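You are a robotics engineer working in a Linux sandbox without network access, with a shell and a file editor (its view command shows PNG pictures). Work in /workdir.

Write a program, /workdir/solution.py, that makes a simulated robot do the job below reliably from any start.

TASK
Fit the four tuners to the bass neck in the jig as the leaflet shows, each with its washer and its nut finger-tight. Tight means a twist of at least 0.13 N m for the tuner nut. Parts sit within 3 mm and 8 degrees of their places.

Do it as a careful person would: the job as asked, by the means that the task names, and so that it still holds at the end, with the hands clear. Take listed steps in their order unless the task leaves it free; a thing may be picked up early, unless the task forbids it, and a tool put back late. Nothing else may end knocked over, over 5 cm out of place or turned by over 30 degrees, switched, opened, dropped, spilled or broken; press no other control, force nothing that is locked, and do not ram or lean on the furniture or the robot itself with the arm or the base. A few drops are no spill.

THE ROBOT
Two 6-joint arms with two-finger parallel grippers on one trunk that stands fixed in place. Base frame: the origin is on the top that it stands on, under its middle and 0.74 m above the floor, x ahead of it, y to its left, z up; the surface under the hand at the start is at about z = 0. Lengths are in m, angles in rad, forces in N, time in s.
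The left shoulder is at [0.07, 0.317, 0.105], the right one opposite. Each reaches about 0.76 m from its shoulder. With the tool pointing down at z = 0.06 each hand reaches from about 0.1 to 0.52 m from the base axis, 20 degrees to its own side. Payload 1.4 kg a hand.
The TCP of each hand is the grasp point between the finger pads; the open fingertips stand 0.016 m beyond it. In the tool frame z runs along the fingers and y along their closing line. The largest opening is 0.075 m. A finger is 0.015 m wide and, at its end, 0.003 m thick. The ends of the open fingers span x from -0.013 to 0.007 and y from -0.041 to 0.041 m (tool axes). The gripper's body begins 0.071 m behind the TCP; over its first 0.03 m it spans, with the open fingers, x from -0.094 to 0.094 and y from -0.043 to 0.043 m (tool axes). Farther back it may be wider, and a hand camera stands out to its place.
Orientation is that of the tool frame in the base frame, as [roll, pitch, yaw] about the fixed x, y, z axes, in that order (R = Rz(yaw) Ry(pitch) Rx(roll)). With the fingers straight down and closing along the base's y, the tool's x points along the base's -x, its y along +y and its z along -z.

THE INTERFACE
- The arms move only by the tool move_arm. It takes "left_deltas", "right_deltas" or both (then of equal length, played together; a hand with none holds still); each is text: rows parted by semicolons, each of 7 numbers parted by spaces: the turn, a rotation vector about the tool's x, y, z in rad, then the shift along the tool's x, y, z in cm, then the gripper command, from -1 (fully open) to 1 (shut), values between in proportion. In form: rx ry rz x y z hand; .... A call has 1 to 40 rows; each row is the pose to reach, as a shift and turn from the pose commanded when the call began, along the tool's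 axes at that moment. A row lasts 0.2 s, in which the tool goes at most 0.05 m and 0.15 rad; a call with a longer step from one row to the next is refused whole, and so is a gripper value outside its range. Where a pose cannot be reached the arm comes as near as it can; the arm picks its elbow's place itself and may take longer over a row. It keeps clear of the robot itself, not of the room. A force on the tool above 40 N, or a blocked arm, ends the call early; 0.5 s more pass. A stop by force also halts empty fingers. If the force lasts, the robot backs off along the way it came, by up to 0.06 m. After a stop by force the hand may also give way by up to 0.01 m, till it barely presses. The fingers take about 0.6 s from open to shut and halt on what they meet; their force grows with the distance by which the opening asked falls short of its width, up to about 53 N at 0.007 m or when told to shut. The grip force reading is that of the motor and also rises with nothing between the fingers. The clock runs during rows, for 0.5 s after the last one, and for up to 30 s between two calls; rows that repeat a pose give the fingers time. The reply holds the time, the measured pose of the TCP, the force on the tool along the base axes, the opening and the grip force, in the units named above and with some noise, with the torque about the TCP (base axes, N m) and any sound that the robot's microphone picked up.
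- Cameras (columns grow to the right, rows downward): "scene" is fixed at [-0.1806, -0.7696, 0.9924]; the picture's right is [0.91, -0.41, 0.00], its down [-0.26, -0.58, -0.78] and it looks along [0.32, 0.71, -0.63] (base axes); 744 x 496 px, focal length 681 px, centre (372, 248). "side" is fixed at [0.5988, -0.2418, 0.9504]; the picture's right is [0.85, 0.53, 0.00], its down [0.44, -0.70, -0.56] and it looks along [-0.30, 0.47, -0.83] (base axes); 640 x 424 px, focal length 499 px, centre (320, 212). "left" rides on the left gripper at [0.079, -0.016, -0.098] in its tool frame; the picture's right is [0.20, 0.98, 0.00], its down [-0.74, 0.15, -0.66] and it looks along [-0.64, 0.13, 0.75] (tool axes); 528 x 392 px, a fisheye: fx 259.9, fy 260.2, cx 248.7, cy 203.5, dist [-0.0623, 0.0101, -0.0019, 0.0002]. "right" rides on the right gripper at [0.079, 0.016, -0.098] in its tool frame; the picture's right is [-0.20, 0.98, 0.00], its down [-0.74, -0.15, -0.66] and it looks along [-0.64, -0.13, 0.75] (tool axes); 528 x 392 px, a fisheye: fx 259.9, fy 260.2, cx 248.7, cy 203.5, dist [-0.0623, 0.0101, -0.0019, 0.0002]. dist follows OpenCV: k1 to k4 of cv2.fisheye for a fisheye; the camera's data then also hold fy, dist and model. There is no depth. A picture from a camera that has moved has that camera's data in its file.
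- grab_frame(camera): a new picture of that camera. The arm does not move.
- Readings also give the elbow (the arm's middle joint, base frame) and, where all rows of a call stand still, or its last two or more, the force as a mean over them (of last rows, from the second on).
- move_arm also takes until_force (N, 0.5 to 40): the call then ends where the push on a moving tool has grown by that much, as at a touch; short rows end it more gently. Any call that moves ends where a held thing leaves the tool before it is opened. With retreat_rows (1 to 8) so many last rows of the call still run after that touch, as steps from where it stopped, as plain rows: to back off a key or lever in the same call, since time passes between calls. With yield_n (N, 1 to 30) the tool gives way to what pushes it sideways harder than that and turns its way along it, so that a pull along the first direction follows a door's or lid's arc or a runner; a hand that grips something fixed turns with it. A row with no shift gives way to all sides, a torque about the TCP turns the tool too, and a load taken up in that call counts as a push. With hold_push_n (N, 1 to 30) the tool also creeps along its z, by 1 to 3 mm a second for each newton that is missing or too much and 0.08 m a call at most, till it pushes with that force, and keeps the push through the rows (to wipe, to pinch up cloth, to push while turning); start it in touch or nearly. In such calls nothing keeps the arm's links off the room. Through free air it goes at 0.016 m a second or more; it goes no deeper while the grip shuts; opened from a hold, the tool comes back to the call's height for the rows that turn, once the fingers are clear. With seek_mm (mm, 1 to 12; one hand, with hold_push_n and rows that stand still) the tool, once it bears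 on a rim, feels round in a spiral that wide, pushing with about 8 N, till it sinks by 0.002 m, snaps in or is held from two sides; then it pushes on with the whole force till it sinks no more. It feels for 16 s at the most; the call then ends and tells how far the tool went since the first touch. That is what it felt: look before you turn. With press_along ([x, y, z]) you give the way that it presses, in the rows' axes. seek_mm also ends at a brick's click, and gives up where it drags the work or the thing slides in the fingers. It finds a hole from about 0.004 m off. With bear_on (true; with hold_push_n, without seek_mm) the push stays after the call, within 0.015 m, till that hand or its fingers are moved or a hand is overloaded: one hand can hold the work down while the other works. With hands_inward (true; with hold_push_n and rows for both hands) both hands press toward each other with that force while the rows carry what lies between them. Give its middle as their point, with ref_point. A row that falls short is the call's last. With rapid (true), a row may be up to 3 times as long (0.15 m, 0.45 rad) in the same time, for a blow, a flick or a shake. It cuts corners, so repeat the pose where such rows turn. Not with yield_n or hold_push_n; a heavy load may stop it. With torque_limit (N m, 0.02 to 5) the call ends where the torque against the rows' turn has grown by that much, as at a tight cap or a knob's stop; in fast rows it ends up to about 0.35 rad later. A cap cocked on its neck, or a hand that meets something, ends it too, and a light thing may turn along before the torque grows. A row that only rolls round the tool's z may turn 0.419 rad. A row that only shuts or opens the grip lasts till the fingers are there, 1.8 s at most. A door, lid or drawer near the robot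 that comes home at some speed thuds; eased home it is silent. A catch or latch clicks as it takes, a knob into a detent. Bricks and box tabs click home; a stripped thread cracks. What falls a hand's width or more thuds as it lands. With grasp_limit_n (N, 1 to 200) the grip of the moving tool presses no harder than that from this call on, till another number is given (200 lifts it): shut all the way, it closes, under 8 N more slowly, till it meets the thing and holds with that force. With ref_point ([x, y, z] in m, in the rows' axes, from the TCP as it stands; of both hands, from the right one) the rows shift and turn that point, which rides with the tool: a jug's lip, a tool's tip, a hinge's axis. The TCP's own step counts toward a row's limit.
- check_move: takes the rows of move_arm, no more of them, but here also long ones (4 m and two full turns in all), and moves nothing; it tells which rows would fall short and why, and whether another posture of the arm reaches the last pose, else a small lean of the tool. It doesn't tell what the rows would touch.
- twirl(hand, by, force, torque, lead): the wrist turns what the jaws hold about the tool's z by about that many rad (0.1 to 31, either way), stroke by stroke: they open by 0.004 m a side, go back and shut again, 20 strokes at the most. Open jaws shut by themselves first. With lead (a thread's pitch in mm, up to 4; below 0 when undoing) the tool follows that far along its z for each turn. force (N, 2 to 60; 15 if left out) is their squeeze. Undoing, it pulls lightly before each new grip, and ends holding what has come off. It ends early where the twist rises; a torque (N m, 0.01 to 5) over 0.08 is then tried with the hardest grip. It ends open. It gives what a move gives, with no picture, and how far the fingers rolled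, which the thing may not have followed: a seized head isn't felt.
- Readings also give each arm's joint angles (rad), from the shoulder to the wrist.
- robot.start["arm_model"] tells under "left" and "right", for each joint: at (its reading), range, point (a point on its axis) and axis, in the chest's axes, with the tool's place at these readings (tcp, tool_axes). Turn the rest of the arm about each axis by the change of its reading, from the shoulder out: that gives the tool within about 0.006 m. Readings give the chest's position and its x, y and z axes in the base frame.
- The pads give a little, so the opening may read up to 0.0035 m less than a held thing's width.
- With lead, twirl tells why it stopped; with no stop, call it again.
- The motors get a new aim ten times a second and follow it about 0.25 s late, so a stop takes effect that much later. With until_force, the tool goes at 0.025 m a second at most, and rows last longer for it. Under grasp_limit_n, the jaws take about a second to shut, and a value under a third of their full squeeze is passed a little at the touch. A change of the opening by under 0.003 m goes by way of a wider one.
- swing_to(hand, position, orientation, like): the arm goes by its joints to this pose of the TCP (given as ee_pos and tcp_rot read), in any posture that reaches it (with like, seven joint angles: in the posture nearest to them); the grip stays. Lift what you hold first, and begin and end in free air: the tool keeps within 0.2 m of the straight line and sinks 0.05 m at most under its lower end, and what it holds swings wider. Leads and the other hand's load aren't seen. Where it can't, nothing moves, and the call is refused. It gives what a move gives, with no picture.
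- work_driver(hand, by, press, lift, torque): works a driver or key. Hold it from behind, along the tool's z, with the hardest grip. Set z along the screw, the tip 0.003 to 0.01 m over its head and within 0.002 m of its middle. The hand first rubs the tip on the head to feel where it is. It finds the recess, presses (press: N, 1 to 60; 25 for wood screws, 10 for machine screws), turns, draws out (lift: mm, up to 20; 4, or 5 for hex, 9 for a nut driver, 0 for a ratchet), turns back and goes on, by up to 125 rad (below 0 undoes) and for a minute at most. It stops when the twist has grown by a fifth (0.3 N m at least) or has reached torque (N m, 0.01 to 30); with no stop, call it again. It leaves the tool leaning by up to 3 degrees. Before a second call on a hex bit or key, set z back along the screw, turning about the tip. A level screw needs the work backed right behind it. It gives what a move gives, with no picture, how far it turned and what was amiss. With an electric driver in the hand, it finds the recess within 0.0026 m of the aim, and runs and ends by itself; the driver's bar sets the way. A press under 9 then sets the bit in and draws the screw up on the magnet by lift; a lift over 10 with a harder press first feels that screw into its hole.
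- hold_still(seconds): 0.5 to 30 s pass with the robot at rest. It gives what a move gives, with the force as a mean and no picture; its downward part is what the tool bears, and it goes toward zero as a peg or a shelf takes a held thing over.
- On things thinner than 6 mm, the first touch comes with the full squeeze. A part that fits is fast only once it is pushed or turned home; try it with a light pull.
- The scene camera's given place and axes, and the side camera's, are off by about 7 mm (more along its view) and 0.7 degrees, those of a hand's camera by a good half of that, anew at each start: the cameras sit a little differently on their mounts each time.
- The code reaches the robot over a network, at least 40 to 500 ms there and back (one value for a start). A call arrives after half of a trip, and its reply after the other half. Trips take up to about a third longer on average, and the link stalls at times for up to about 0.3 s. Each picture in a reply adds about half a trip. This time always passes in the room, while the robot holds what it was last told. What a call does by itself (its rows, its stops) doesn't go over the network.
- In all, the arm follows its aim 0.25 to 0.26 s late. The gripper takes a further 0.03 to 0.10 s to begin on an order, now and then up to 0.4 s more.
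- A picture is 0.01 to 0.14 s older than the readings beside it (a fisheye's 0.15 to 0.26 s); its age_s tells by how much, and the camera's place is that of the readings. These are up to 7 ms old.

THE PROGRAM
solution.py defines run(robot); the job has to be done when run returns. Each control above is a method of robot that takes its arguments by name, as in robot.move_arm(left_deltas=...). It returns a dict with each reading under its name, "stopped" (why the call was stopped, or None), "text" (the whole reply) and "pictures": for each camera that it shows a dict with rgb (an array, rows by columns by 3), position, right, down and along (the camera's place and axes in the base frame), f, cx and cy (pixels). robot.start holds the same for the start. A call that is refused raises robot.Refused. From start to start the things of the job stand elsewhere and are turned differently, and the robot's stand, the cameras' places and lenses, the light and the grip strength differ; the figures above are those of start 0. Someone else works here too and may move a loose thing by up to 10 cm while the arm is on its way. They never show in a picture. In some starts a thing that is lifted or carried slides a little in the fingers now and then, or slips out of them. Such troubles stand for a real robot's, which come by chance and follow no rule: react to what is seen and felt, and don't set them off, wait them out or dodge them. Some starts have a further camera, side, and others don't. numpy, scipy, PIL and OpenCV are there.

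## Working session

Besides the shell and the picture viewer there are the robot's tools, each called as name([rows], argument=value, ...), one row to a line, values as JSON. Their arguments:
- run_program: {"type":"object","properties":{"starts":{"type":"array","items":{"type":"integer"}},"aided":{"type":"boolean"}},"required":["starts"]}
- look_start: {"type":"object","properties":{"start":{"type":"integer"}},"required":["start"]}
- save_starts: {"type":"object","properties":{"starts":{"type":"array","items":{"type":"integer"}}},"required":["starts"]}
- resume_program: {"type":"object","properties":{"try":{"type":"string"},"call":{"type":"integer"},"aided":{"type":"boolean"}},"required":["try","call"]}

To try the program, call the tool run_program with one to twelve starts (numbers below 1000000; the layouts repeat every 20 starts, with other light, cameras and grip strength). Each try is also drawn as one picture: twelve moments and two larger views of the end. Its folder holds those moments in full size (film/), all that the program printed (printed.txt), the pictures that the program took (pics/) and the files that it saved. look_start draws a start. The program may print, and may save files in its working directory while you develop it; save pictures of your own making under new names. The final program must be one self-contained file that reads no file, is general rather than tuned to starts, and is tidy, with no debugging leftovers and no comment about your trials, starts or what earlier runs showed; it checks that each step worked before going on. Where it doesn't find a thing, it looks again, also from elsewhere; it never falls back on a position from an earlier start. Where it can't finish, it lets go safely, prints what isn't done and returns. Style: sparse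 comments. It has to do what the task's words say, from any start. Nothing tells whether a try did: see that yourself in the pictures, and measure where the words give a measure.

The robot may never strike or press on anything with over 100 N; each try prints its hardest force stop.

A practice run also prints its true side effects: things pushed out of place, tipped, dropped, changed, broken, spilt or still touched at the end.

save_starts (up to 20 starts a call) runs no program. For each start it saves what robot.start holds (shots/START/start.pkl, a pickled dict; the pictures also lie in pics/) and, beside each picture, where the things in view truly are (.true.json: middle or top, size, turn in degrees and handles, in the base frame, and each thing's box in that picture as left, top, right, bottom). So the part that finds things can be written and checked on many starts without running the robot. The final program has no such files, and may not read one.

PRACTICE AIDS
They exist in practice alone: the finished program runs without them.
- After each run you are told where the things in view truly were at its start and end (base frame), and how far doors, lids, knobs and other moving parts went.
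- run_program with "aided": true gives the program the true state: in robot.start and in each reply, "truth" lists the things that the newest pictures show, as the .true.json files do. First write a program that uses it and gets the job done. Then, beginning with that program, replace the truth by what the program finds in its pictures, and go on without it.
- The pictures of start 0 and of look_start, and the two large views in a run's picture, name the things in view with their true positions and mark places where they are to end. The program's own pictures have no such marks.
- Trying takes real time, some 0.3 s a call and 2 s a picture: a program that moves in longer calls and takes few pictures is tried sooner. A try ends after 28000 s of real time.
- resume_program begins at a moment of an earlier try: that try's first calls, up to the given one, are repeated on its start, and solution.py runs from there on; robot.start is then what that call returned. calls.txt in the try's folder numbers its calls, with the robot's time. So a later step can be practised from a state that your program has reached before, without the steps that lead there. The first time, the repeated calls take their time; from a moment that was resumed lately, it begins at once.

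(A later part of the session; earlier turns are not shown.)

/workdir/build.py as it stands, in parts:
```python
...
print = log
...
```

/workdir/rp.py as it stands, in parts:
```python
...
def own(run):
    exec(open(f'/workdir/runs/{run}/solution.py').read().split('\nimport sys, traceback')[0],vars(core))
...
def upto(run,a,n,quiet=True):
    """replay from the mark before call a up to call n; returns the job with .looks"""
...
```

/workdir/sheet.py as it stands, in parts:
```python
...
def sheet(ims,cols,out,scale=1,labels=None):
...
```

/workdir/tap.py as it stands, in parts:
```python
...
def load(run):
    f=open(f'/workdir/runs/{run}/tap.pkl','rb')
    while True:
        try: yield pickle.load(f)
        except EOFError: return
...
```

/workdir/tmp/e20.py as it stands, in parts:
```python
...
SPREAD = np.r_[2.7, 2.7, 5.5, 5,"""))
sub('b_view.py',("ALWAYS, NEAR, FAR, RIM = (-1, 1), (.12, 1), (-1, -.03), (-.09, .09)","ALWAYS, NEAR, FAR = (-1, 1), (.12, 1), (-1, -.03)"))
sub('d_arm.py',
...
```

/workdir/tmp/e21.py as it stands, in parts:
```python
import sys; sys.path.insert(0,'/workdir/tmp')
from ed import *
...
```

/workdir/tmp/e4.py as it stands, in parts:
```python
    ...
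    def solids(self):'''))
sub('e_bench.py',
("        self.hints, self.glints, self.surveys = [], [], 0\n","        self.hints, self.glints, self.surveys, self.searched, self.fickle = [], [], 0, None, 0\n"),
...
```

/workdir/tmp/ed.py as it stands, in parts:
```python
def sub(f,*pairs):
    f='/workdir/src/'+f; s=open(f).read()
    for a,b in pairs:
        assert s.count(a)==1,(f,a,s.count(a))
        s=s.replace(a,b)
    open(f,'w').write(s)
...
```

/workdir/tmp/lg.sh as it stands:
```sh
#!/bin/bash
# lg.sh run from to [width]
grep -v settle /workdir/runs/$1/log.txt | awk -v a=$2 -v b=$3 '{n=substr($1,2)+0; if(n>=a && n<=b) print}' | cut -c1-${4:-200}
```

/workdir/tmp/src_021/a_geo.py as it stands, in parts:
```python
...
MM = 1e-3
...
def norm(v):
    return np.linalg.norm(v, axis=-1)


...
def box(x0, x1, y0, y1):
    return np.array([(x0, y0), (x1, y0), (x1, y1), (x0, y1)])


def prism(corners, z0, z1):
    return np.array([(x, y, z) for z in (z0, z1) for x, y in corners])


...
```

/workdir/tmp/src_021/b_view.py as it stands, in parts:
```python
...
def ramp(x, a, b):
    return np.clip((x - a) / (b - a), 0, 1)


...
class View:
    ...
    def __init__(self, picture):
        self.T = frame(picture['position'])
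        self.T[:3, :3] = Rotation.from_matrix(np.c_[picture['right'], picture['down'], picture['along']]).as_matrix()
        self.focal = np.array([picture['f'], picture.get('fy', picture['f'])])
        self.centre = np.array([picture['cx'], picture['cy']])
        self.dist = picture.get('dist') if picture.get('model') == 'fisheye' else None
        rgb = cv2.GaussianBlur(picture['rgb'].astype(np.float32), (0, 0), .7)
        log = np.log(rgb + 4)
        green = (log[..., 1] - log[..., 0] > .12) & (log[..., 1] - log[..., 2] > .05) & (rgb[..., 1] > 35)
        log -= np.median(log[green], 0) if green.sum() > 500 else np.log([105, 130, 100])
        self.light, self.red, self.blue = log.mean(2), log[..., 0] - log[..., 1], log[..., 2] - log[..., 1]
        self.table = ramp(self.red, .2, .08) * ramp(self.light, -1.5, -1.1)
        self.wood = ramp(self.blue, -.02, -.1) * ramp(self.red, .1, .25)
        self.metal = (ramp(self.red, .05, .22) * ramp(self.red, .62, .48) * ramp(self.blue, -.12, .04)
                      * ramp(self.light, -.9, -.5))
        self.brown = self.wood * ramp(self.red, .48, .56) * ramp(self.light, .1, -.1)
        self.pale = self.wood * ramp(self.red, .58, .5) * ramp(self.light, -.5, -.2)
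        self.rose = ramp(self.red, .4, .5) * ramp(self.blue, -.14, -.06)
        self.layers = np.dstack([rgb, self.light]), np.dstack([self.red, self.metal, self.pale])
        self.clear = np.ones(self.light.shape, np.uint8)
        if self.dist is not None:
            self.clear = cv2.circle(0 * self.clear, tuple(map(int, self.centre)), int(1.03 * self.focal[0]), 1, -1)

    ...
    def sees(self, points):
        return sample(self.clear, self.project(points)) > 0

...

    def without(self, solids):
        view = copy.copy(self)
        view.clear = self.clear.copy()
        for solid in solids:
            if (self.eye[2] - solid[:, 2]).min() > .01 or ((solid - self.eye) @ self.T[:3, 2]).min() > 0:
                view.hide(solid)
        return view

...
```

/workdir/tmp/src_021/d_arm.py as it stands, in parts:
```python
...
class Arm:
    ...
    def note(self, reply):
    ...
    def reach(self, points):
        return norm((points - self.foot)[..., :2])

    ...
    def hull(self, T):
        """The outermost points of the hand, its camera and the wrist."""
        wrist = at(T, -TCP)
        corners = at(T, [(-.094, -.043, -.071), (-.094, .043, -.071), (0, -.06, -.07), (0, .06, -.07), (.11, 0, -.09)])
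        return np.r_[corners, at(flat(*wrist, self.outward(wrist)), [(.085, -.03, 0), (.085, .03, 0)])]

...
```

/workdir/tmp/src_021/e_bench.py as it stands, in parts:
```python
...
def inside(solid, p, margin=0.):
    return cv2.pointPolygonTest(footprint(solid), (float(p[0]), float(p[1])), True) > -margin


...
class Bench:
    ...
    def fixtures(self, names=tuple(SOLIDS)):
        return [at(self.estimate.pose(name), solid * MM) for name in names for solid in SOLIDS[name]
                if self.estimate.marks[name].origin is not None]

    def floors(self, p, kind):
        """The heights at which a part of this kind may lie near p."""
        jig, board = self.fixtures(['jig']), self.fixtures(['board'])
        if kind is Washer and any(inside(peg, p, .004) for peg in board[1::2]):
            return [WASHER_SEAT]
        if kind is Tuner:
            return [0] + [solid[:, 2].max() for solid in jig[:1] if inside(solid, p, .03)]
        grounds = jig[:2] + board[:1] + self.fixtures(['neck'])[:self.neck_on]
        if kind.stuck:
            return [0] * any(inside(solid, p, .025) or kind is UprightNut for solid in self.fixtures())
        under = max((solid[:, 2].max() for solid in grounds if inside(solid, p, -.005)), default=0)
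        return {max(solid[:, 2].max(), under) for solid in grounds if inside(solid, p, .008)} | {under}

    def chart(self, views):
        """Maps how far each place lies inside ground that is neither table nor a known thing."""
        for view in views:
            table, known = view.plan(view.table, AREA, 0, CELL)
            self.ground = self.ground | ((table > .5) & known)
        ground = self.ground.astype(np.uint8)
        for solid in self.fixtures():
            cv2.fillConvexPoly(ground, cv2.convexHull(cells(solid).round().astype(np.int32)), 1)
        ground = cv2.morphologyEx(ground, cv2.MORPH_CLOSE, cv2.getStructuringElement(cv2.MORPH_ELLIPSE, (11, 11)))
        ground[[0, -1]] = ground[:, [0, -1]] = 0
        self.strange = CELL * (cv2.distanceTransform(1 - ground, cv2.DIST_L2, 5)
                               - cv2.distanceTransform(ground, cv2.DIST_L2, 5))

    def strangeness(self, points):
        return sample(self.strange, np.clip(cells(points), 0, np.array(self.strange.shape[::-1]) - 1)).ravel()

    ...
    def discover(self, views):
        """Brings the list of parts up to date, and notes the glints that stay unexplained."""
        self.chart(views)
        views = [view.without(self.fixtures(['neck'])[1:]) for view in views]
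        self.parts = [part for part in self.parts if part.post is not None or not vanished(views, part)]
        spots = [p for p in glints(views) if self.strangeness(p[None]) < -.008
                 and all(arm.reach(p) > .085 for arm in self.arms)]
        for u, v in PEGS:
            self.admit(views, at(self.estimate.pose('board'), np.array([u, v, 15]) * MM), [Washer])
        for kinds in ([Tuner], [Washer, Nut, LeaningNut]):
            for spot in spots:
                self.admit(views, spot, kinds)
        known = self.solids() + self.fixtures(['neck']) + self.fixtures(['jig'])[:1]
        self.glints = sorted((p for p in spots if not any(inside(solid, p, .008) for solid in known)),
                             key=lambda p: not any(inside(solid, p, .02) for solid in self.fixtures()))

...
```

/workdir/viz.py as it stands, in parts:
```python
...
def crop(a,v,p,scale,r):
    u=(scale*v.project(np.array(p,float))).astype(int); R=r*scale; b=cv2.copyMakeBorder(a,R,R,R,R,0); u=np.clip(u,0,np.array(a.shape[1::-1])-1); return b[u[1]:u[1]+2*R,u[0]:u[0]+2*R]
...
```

View /workdir/v/a.png

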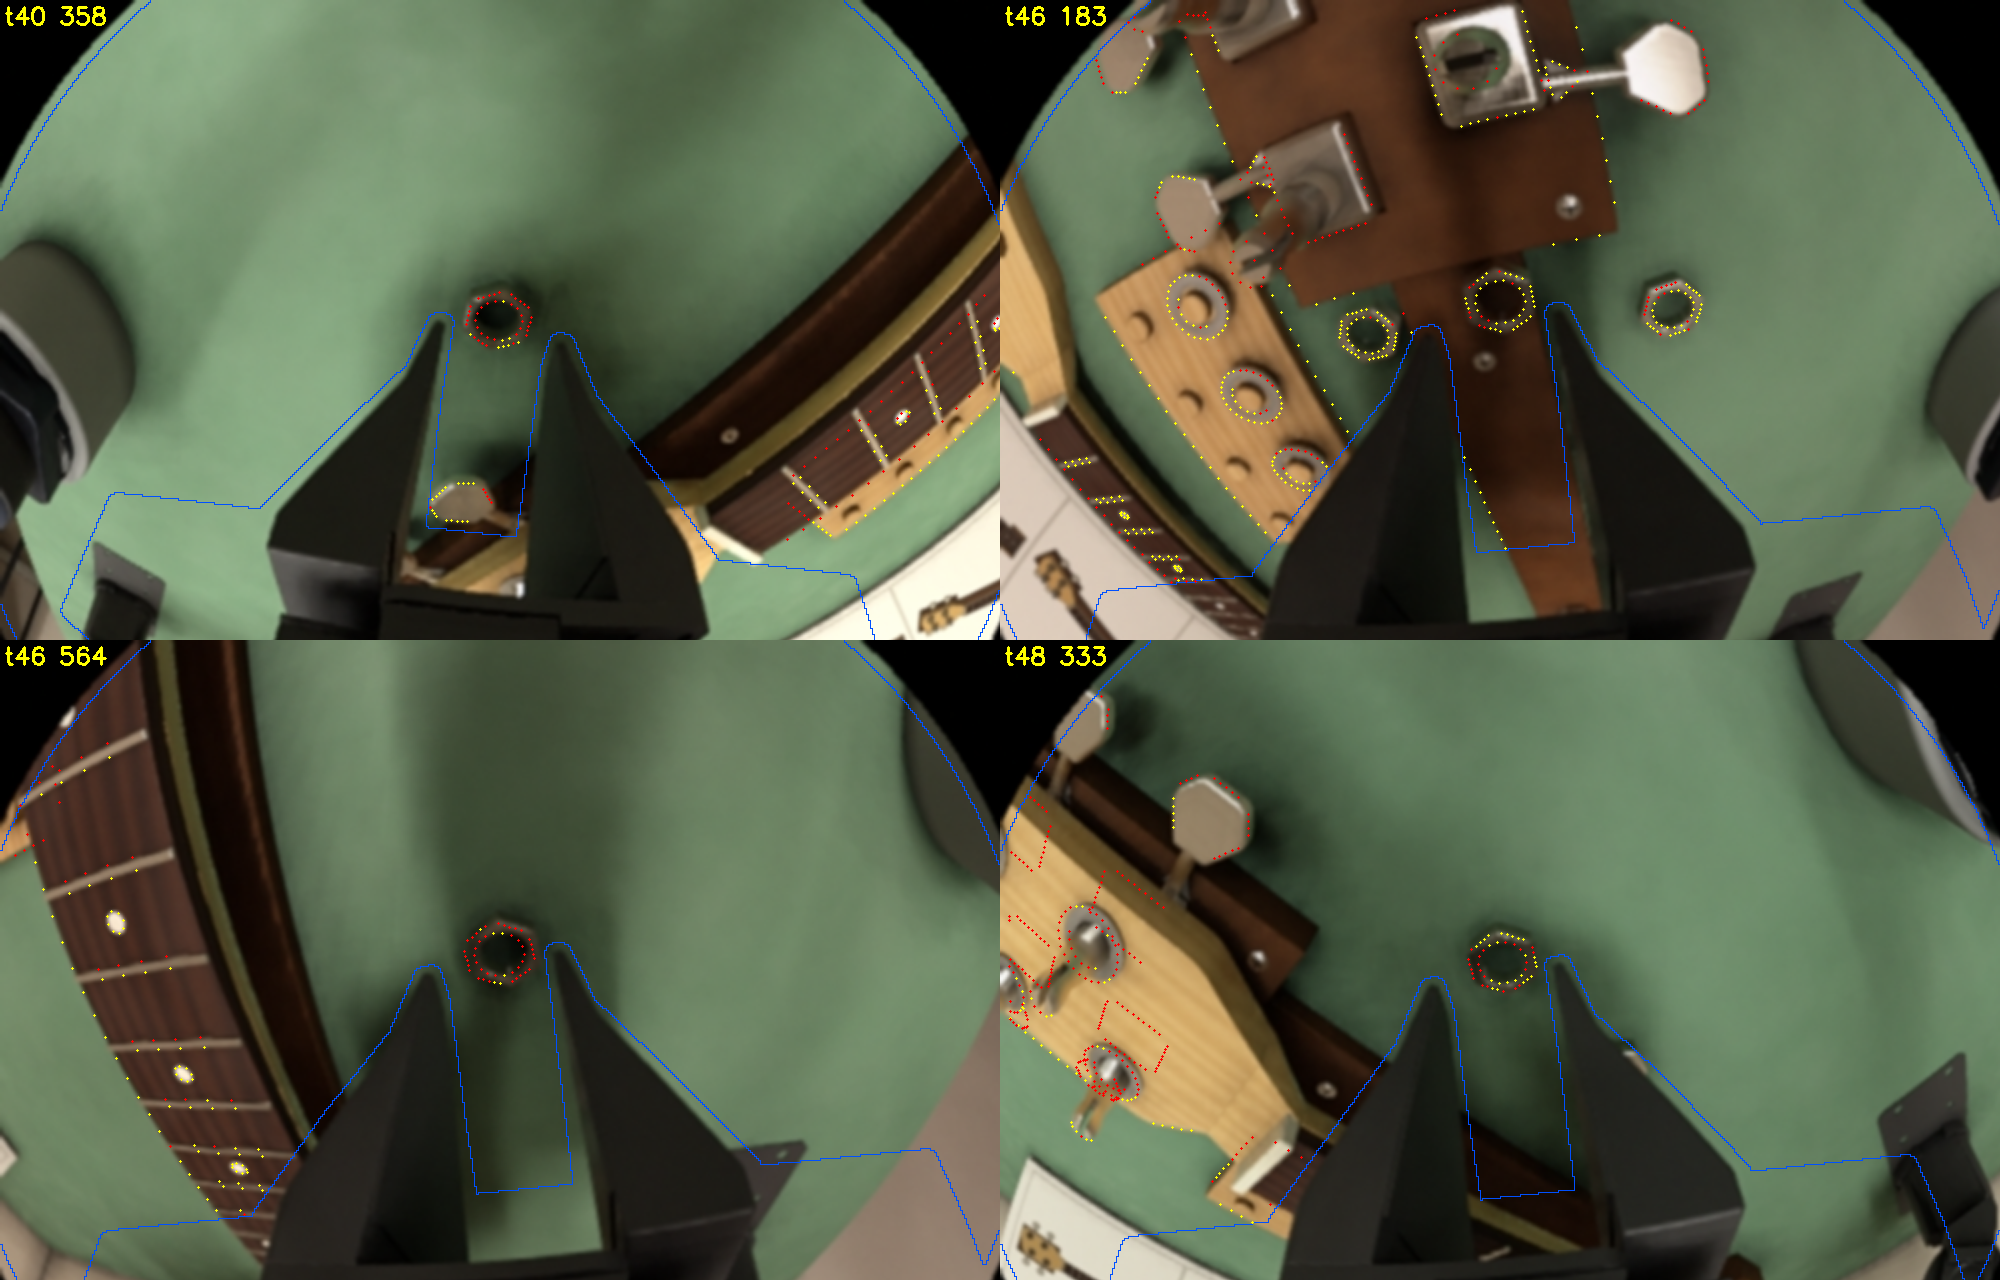

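```bash
cd /workdir; export OMP_NUM_THREADS=1; python - <<'E'
import sys; sys.path.insert(0,'/workdir')
import tap,numpy as np
np.set_printoptions(precision=2,suppress=True)
n=0
for e in tap.load('021_start44'):
    if e[0]=='start' or isinstance(e[2],str): continue
    n+=1
    if n in (432,444): print(n,e[0],e[2]['text'][:420],e[2]['right_joint angles'],e[2]['right_ee_pos'])
    if n>444: break
E
grep -E "MARK|rake|parts|Trouble|All four" runs/021_start59/log.txt | cut -c1-200 | head -60; cat > tmp/crop.py <<'E'
"""crop.py run n,n,.. x y z : crops round a point"""
import sys; sys.path.insert(0,'/workdir')
from rp import *
run=sys.argv[1]; ns=[int(n) for n in sys.argv[2].split(',')]; p=np.array(sys.argv[3:6],float)*MM; own(run); b=upto(run,ns[0]-1,ns[-1]); ims=[]
for v in b.looks:
    if v.n>=ns[0] and (len(ns)==2 or v.n in ns) and v.sees(p[None])[0] and norm(v.eye-p)<.33:
        im=crop(cv2.resize(v.rgb[...,::-1],None,fx=5,fy=5,interpolation=cv2.INTER_CUBIC),v,p,5,36).copy(); cv2.putText(im,f'{v.n}',(4,24),0,.8,(0,255,255),2); ims.append(im)
sheet(ims,5,'v/a.png')
E
python tmp/crop.py 021_start59 8,40 382 28 8
```

```text
432 move_arm time_s: 1079.7
left_ee_pos: [0.3357, 0.302, 0.1987]
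left_tcp_rot: [-3.091, 0.162, -3.073]
left_force: [0.8, 0.1, -0.5]
left_torque: [0.03, 0.01, 0.02]
left_width: 0.0612
left_grip_force: 0.1
left_joint angles: [-0.04, 0.072, 0.0, 1.442, 1.466, 1.524, 0.028]
left_elbow: [0.0986, 0.3009, 0.371]
right_ee_pos: [0.1269, -0.1679, 0.059]
right_tcp_rot: [3.095, -0.019, -1.983]
right_force: [1.2, -0.1, -0.7]
right_torque: [-0 [1.075, -0.257, 0.0, 2.318, 1.105, 1.525, -0.082] [0.1269, -0.1679, 0.059]
444 move_arm time_s: 1109.4
left_ee_pos: [0.3357, 0.302, 0.1987]
left_tcp_rot: [-3.089, 0.162, -3.074]
left_force: [0.0, -0.4, -0.3]
left_torque: [0.01, 0.0, 0.01]
left_width: 0.0612
left_grip_force: 0.0
left_joint angles: [-0.04, 0.072, 0.0, 1.442, 1.466, 1.524, 0.028]
left_elbow: [0.0986, 0.3009, 0.371]
right_ee_pos: [0.1269, -0.1688, 0.0583]
right_tcp_rot: [3.098, -0.023, -2.009]
right_force: [0.1, -0.5, 0.2]
right_torque: [-0 [1.07, -0.257, 0.0, 2.32, 1.103, 1.527, -0.063] [0.1269, -0.1688, 0.0583]
[33 64] MARK survey
[33 64] parts W[322 -31  16] W[319   9  16] W[317  49  16] W[315  89  16] T[115 346  27] T[299 251  27] T[397 317  27] T[376 396  27] N[258 -63  13] N[288 174   4] N[172  -7   3]
[120 269] MARK seek
[120 269] parts W[322 -31  16] W[319   9  16] W[317  49  16] W[315  89  16] T[115 346  27] T[299 251  27] T[397 317  27] T[376 396  27] N[258 -63  13] N[288 174   4] N[172  -7   3]
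[151 344] MARK seat_tuner
[239 539] MARK seek
[239 539] parts W[322 -31  16] W[319   9  16] W[317  49  16] W[315  89  16] T[115 346  27] T[397 317  27] T[376 396  27] N[258 -63  13] N[288 174   4] N[172  -7   3]
[268 612] MARK seat_tuner
[359 820] MARK seek
[359 820] parts W[322 -31  16] W[319   9  16] W[317  49  16] W[315  89  16] T[115 346  27] T[376 396  27] N[258 -63  13] N[288 174   4] N[172  -7   3] W[ 51 204   1]
[390 897] MARK seat_tuner
[469 1073] MARK seek
[469 1073] parts W[322 -31  16] W[319   9  16] W[317  49  16] W[315  89  16] T[376 396  27] N[258 -63  13] N[288 174   4] N[172  -7   3] W[ 51 204   1]
[500 1148] MARK seat_tuner
[588 1345] MARK seek
[588 1345] parts W[322 -31  16] W[319   9  16] W[317  49  16] W[315  89  16] N[258 -63  13] N[288 174   4] N[172  -7   3] W[ 51 204   1]
[601 1374] MARK tidy
[613 1400] MARK tidy
[619 1412] MARK check_tuners
[671 1527] MARK fit_neck
[679 1545] MARK seek
[679 1545] parts W[322 -31  16] W[319   9  16] W[317  49  16] W[315  89  16] N[150 -60   4] N[151  90   4] N[172  -7   3] W[ 51 204   1] L[383  29   8]
[679 1545] rake LeaningNut left 14.93 [383.2  28.6   7.8] [19.3 -5.1  0. ] [9, 9, 9, 9, 9, 9, 6, 3, 3, 3]
[684 1561]  raked [-1.3 -1.   4.3] [-1.8  2.9 -1.2]
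[686 1564] MARK tidy
[693 1579] MARK seek
[693 1579] parts W[322 -31  16] W[319   9  16] W[317  49  16] W[315  89  16] N[150 -60   4] N[151  90   4] N[172  -7   3] W[ 51 204   1] N[390  28   3]
[712 1625] MARK fit_washer
[731 1670] MARK fit_washer
[748 1708] MARK fit_washer
[767 1758] MARK fit_washer
[784 1800] MARK start_nut
[827 1995] MARK tighten_nut
[843 2034] MARK start_nut
[889 2221] MARK tighten_nut
[917 2284] MARK start_nut
[963 2486] MARK tighten_nut
[980 2530] MARK start_nut
[1023 2722] Trouble: the right arm stopped: out of reach.
[1025 2726] MARK recover
[1037 2746] MARK tighten_nut
[1039 2753] All four tuners are fitted.
```

View /workdir/v/a.png

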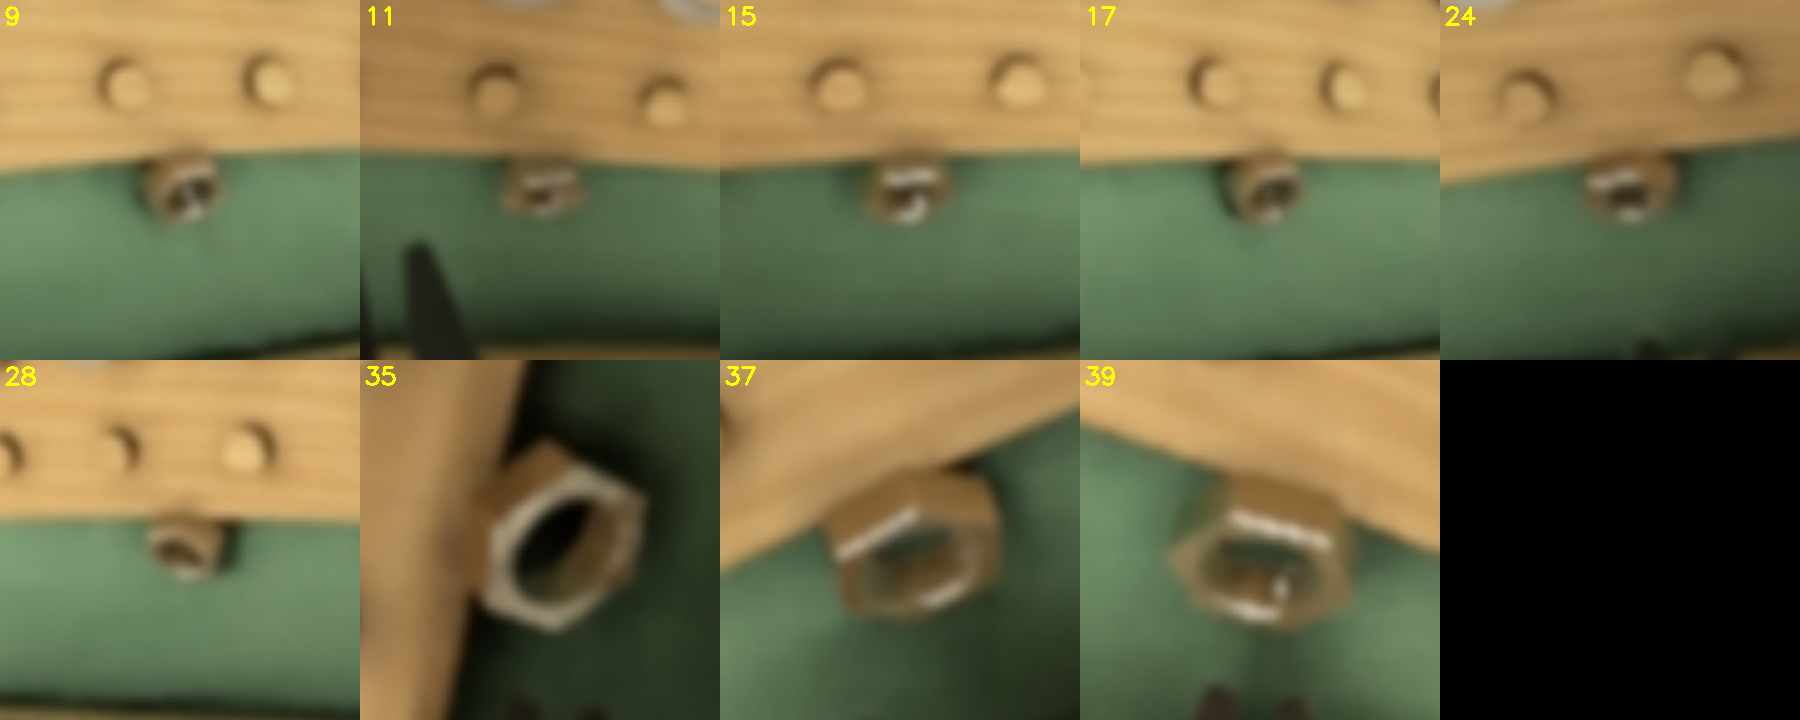

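```bash
cd /workdir; export OMP_NUM_THREADS=1; python - <<'E'
import sys; sys.path.insert(0,'/workdir')
import tap,numpy as np
np.set_printoptions(precision=2,suppress=True)
for run,ns in (('021_start44',(430,432,442,444)),('021_start59',(1021,1022,1023))):
  n=0
  for e in tap.load(run):
    if e[0]=='start' or isinstance(e[2],str): continue
    n+=1
    if n in ns: print(n,e[0],[l[:400] for l in e[2]['text'].split('\n') if 'reach' in l],e[2]['right_joint angles'],e[2]['right_ee_pos'],len(e[1].get('right_deltas','').split(';')))
    if n>ns[-1]: break
E
tmp/lg.sh 021_start59 1005 1040 160; python tmp/crop.py 021_start59 290,320 51 204 1
```

```text
430 move_arm [] [0.773, -0.557, 0.0, 2.477, 1.23, 1.525, 1.97] [0.1309, -0.1632, 0.0632] 25
432 move_arm ["right hand out of reach, approached as far as the arm can: row 21 (row 21: the arm would meet the robot's body; short by 0.001 m and 0.157 rad)"] [1.075, -0.257, 0.0, 2.318, 1.105, 1.525, -0.082] [0.1269, -0.1679, 0.059] 36
442 move_arm [] [0.773, -0.55, 0.0, 2.487, 1.22, 1.525, 1.972] [0.1312, -0.1638, 0.0598] 36
444 move_arm ["right hand out of reach, approached as far as the arm can: row 20 (row 20: the arm would meet the robot's body; short by 0.001 m and 0.07 rad)"] [1.07, -0.257, 0.0, 2.32, 1.103, 1.527, -0.063] [0.1269, -0.1688, 0.0583] 36
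1021 move_arm [] [0.597, 0.023, 0.0, 2.068, 1.068, 1.531, 0.407] [0.2318, -0.1541, 0.0606] 4
1022 move_arm [] [0.588, 0.016, 0.0, 2.075, 1.065, 1.532, 0.464] [0.2316, -0.1539, 0.0606] 4
1023 move_arm ["right hand out of reach, approached as far as the arm can: row 1 (row 1: the arm can't take that pose from this posture; short by 0.0 m and 0.052 rad)"] [0.588, 0.016, 0.0, 2.075, 1.066, 1.529, 0.464] [0.2313, -0.1536, 0.0607] 1
[1005 2655]  turn 4.33 [-1.1  2.1  5.3] [ 2.1 -0.1  0.5] 0.03 17.8
[1009 2675]  turn 4.99 [-0.7  2.1  3.7] [2.  1.1 0.2] 0.02 17.9
[1013 2694]  turn 5.66 [-1.   1.8  4.9] [2.8 1.5 0.5] 0.09 17.9
[1017 2713] stopped in row 20 (right hand): the torque grew by the amount asked; the commanded pose is now the measured one stopped in row 20 (right hand): the 
[1017 2713]  turn 6.03 [-1.4  0.8  5.4] [-1.6 -0.8 -1.2] -0.09 17.9
[1018 2714]  turn 6.04 [-0.9  1.   5. ] [0.9 3.  2.1] 0.15 17.9
[1019 2716]  turn 6.05 [-1.   1.1  5. ] [1.2 1.  2.8] 0.2 17.9
[1020 2718]  turn 6.06 [-1.1  1.1  5.1] [0.7 2.2 2.5] 0.21 17.9
[1021 2719]  turn 6.07 [-1.4  1.1  5.1] [0.7 1.3 0.7] 0.22 17.9
[1022 2721]  turn 6.08 [-1.4  1.3  5.1] [2.6 1.5 3.5] 0.32 17.9
[1023 2722] chest axes: [[1.0, 0.0, 0.0], [0.0, 1.0, 0.0], [0.0, 0.0, 1.0]] None [-0.2 -0.2 -0.1]
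[1023 2722] Trouble: the right arm stopped: out of reach.
[1025 2726] MARK recover
[1028 2733] look right {'board', 'neck'}  [ 0.3  0.1  0.1  0.  -0.1 -0. ]
[1033 2740] stopped in row 3 (right hand): the torque grew by the amount asked; the commanded pose is now the measured one stopped in row 3 (right hand): the to
[1033 2740]  turn 6.09 [ 1.  -0.8  3.9] [-0.4  0.8  0.1] 0.04 18.4
[1034 2742]  turn 6.1 [ 0.8 -0.7  3.7] [ 0.5 -1.7  0. ] 0.32 18.4
[1037 2746] MARK tighten_nut
[1039 2753] All four tuners are fitted.
[1039 2753] END
```

View /workdir/v/a.png

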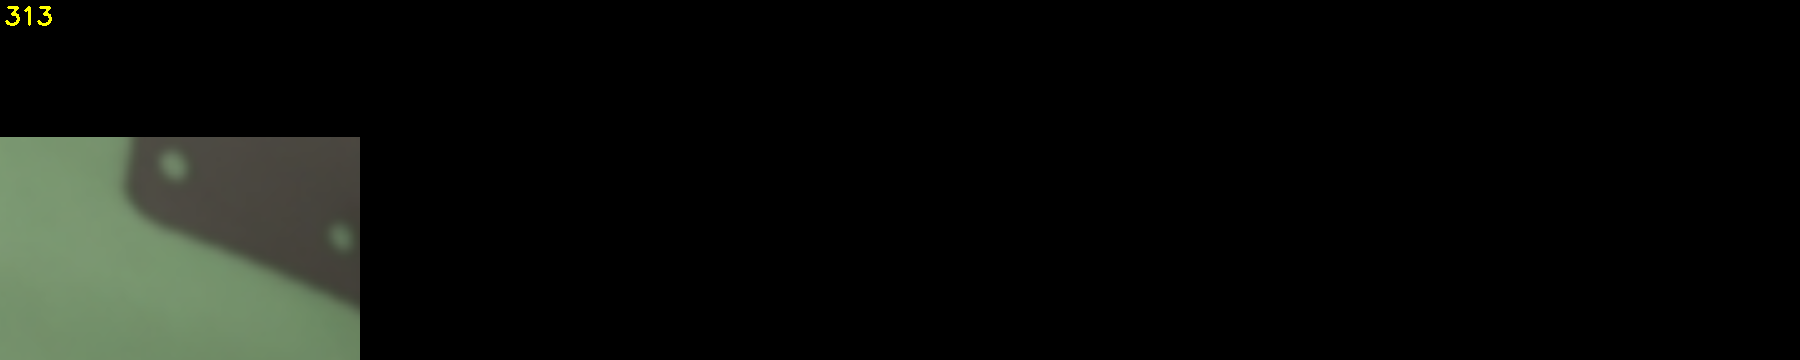

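```bash
cd /workdir; export OMP_NUM_THREADS=1 OPENBLAS_NUM_THREADS=1; cat > tmp/e22.py <<'E'
import sys; sys.path.insert(0,'/workdir/tmp')
from ed import *
sub('b_view.py',
 ("""        self.metal = (ramp(self.red, .05, .22) * ramp(self.red, .62, .48) * ramp(self.blue, -.12, .04)
                      * ramp(self.light, -.9, -.5))
""","""        self.grey = ramp(self.red, .05, .22) * ramp(self.red, .62, .48) * ramp(self.blue, -.12, .04)
        self.metal = self.grey * ramp(self.light, -.9, -.5)
"""),
 ("""    def without(self, solids):""",'''    def shaded(self):
        """The view with metal as dark as it may be in the hand's shadow."""
        view = copy.copy(self)
        view.metal = self.grey * ramp(self.light, -1.7, -1.2)
        view.layers = self.layers[0], np.dstack([self.red, view.metal, self.pale])
        return view

    def without(self, solids):'''))
sub('e_bench.py',
 ("""    def floors(self""",'''    def feet(self):
        return [arm.foot * [1, 1, 0] + prism(box(-40, 36, -102, 102), 0, 8) * MM for arm in self.arms]

    def floors(self'''),
 ("""        for solid in self.fixtures():
            cv2.fill""","""        for solid in self.fixtures() + self.feet():
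            cv2.fill"""),
 ("""                 and all(arm.reach(p) > .085 for arm in self.arms)]""","""                 and not any(inside(foot, p, .012) for foot in self.feet())]"""))
E
python tmp/e22.py; python build.py; cat > tmp/hl.py <<'E'
import sys,re; sys.path.insert(0,'/workdir')
from rp import *
for run in sys.argv[1:]:
    b=upto(run,0,33); V=b.looks[-9:]
    if not hasattr(b,'strange'): b.chart(V)
    out=[]; n=0
    for e in tap.load(run):
        if e[0]=='start' or isinstance(e[2],str): continue
        n+=1
        if e[0]!='move_arm' or n<33: continue
        for arm in b.arms:
            if arm.name+'_deltas' in e[1]:
                arm.note(e[2]); arm.aim=arm.q; T=arm.tool; h=arm.hull(T); s=b.strangeness(h); i=s.argmax()
                if T[2,3]<.1: out.append((round(s[i]/MM),n,arm.name[0],int(i),*(h[i]/MM).round().astype(int).tolist()))
    out.sort(reverse=True); o=[]
    for x in out:
        if x[0]>-2 and all(abs(x[1]-y[1])>8 for y in o): o.append(x)
    print(run,o[:4],flush=True)
E
(python tmp/hl.py 021_start{40,41,44,46,48,50} > tmp/o1.txt 2>&1 &) ; python tmp/hl.py 021_start{42,43,45,47,52,59} > tmp/o2.txt 2>&1; sleep 5; cat tmp/o1.txt tmp/o2.txt
```

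```text
021_start40 [(14, 166, 'l', 6, 542, 275, 207), (9, 399, 'r', 1, 66, 175, 88)]
021_start41 [(71, 490, 'r', 4, 41, 143, 106), (25, 209, 'l', 2, 91, 98, 88), (20, 225, 'l', 6, 583, 18, 192), (20, 130, 'r', 1, 88, 164, 109)]
021_start44 [(15, 207, 'l', 0, 77, 123, 120), (11, 235, 'l', 6, 447, -57, 205), (8, 659, 'r', 4, 61, -14, 148), (8, 650, 'r', 4, 61, -14, 148)]
021_start46 [(42, 170, 'r', 4, 53, 125, 142), (40, 66, 'r', 4, 60, 101, 127), (34, 227, 'l', 2, 58, -63, 83), (32, 92, 'r', 1, 66, 110, 159)]
021_start48 [(12, 346, 'r', 1, 88, 71, 90), (11, 210, 'l', 6, 539, 13, 213), (9, 201, 'l', 6, 537, 14, 246), (8, 130, 'l', 1, 531, 524, 142)]
021_start50 [(3, 74, 'l', 2, 83, 55, 154)]
021_start42 [(11, 194, 'l', 6, 562, 28, 212)]
021_start43 [(46, 106, 'r', 4, 51, 98, 143), (43, 167, 'r', 4, 57, 81, 143), (24, 137, 'r', 3, 71, 117, 124), (24, 127, 'l', 2, 72, 108, 133)]
021_start45 [(47, 147, 'r', 4, 59, 105, 130), (17, 198, 'l', 6, 565, 14, 196), (10, 172, 'r', 3, 109, 56, 122), (9, 395, 'r', 3, 109, 58, 88)]
021_start47 [(41, 199, 'l', 2, 73, 109, 123), (34, 90, 'r', 1, 76, 151, 110), (34, 61, 'r', 1, 77, 149, 109), (33, 122, 'r', 1, 78, 146, 127)]
021_start52 [(18, 238, 'l', 6, 554, 64, 237), (7, 367, 'r', 1, 81, 17, 89), (4, 559, 'l', 3, 292, 464, 110)]
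021_start59 [(18, 624, 'l', 6, 542, 28, 223), (17, 257, 'r', 1, 52, 115, 123), (9, 487, 'r', 4, 46, 154, 143), (4, 460, 'l', 2, 569, 252, 128)]
```

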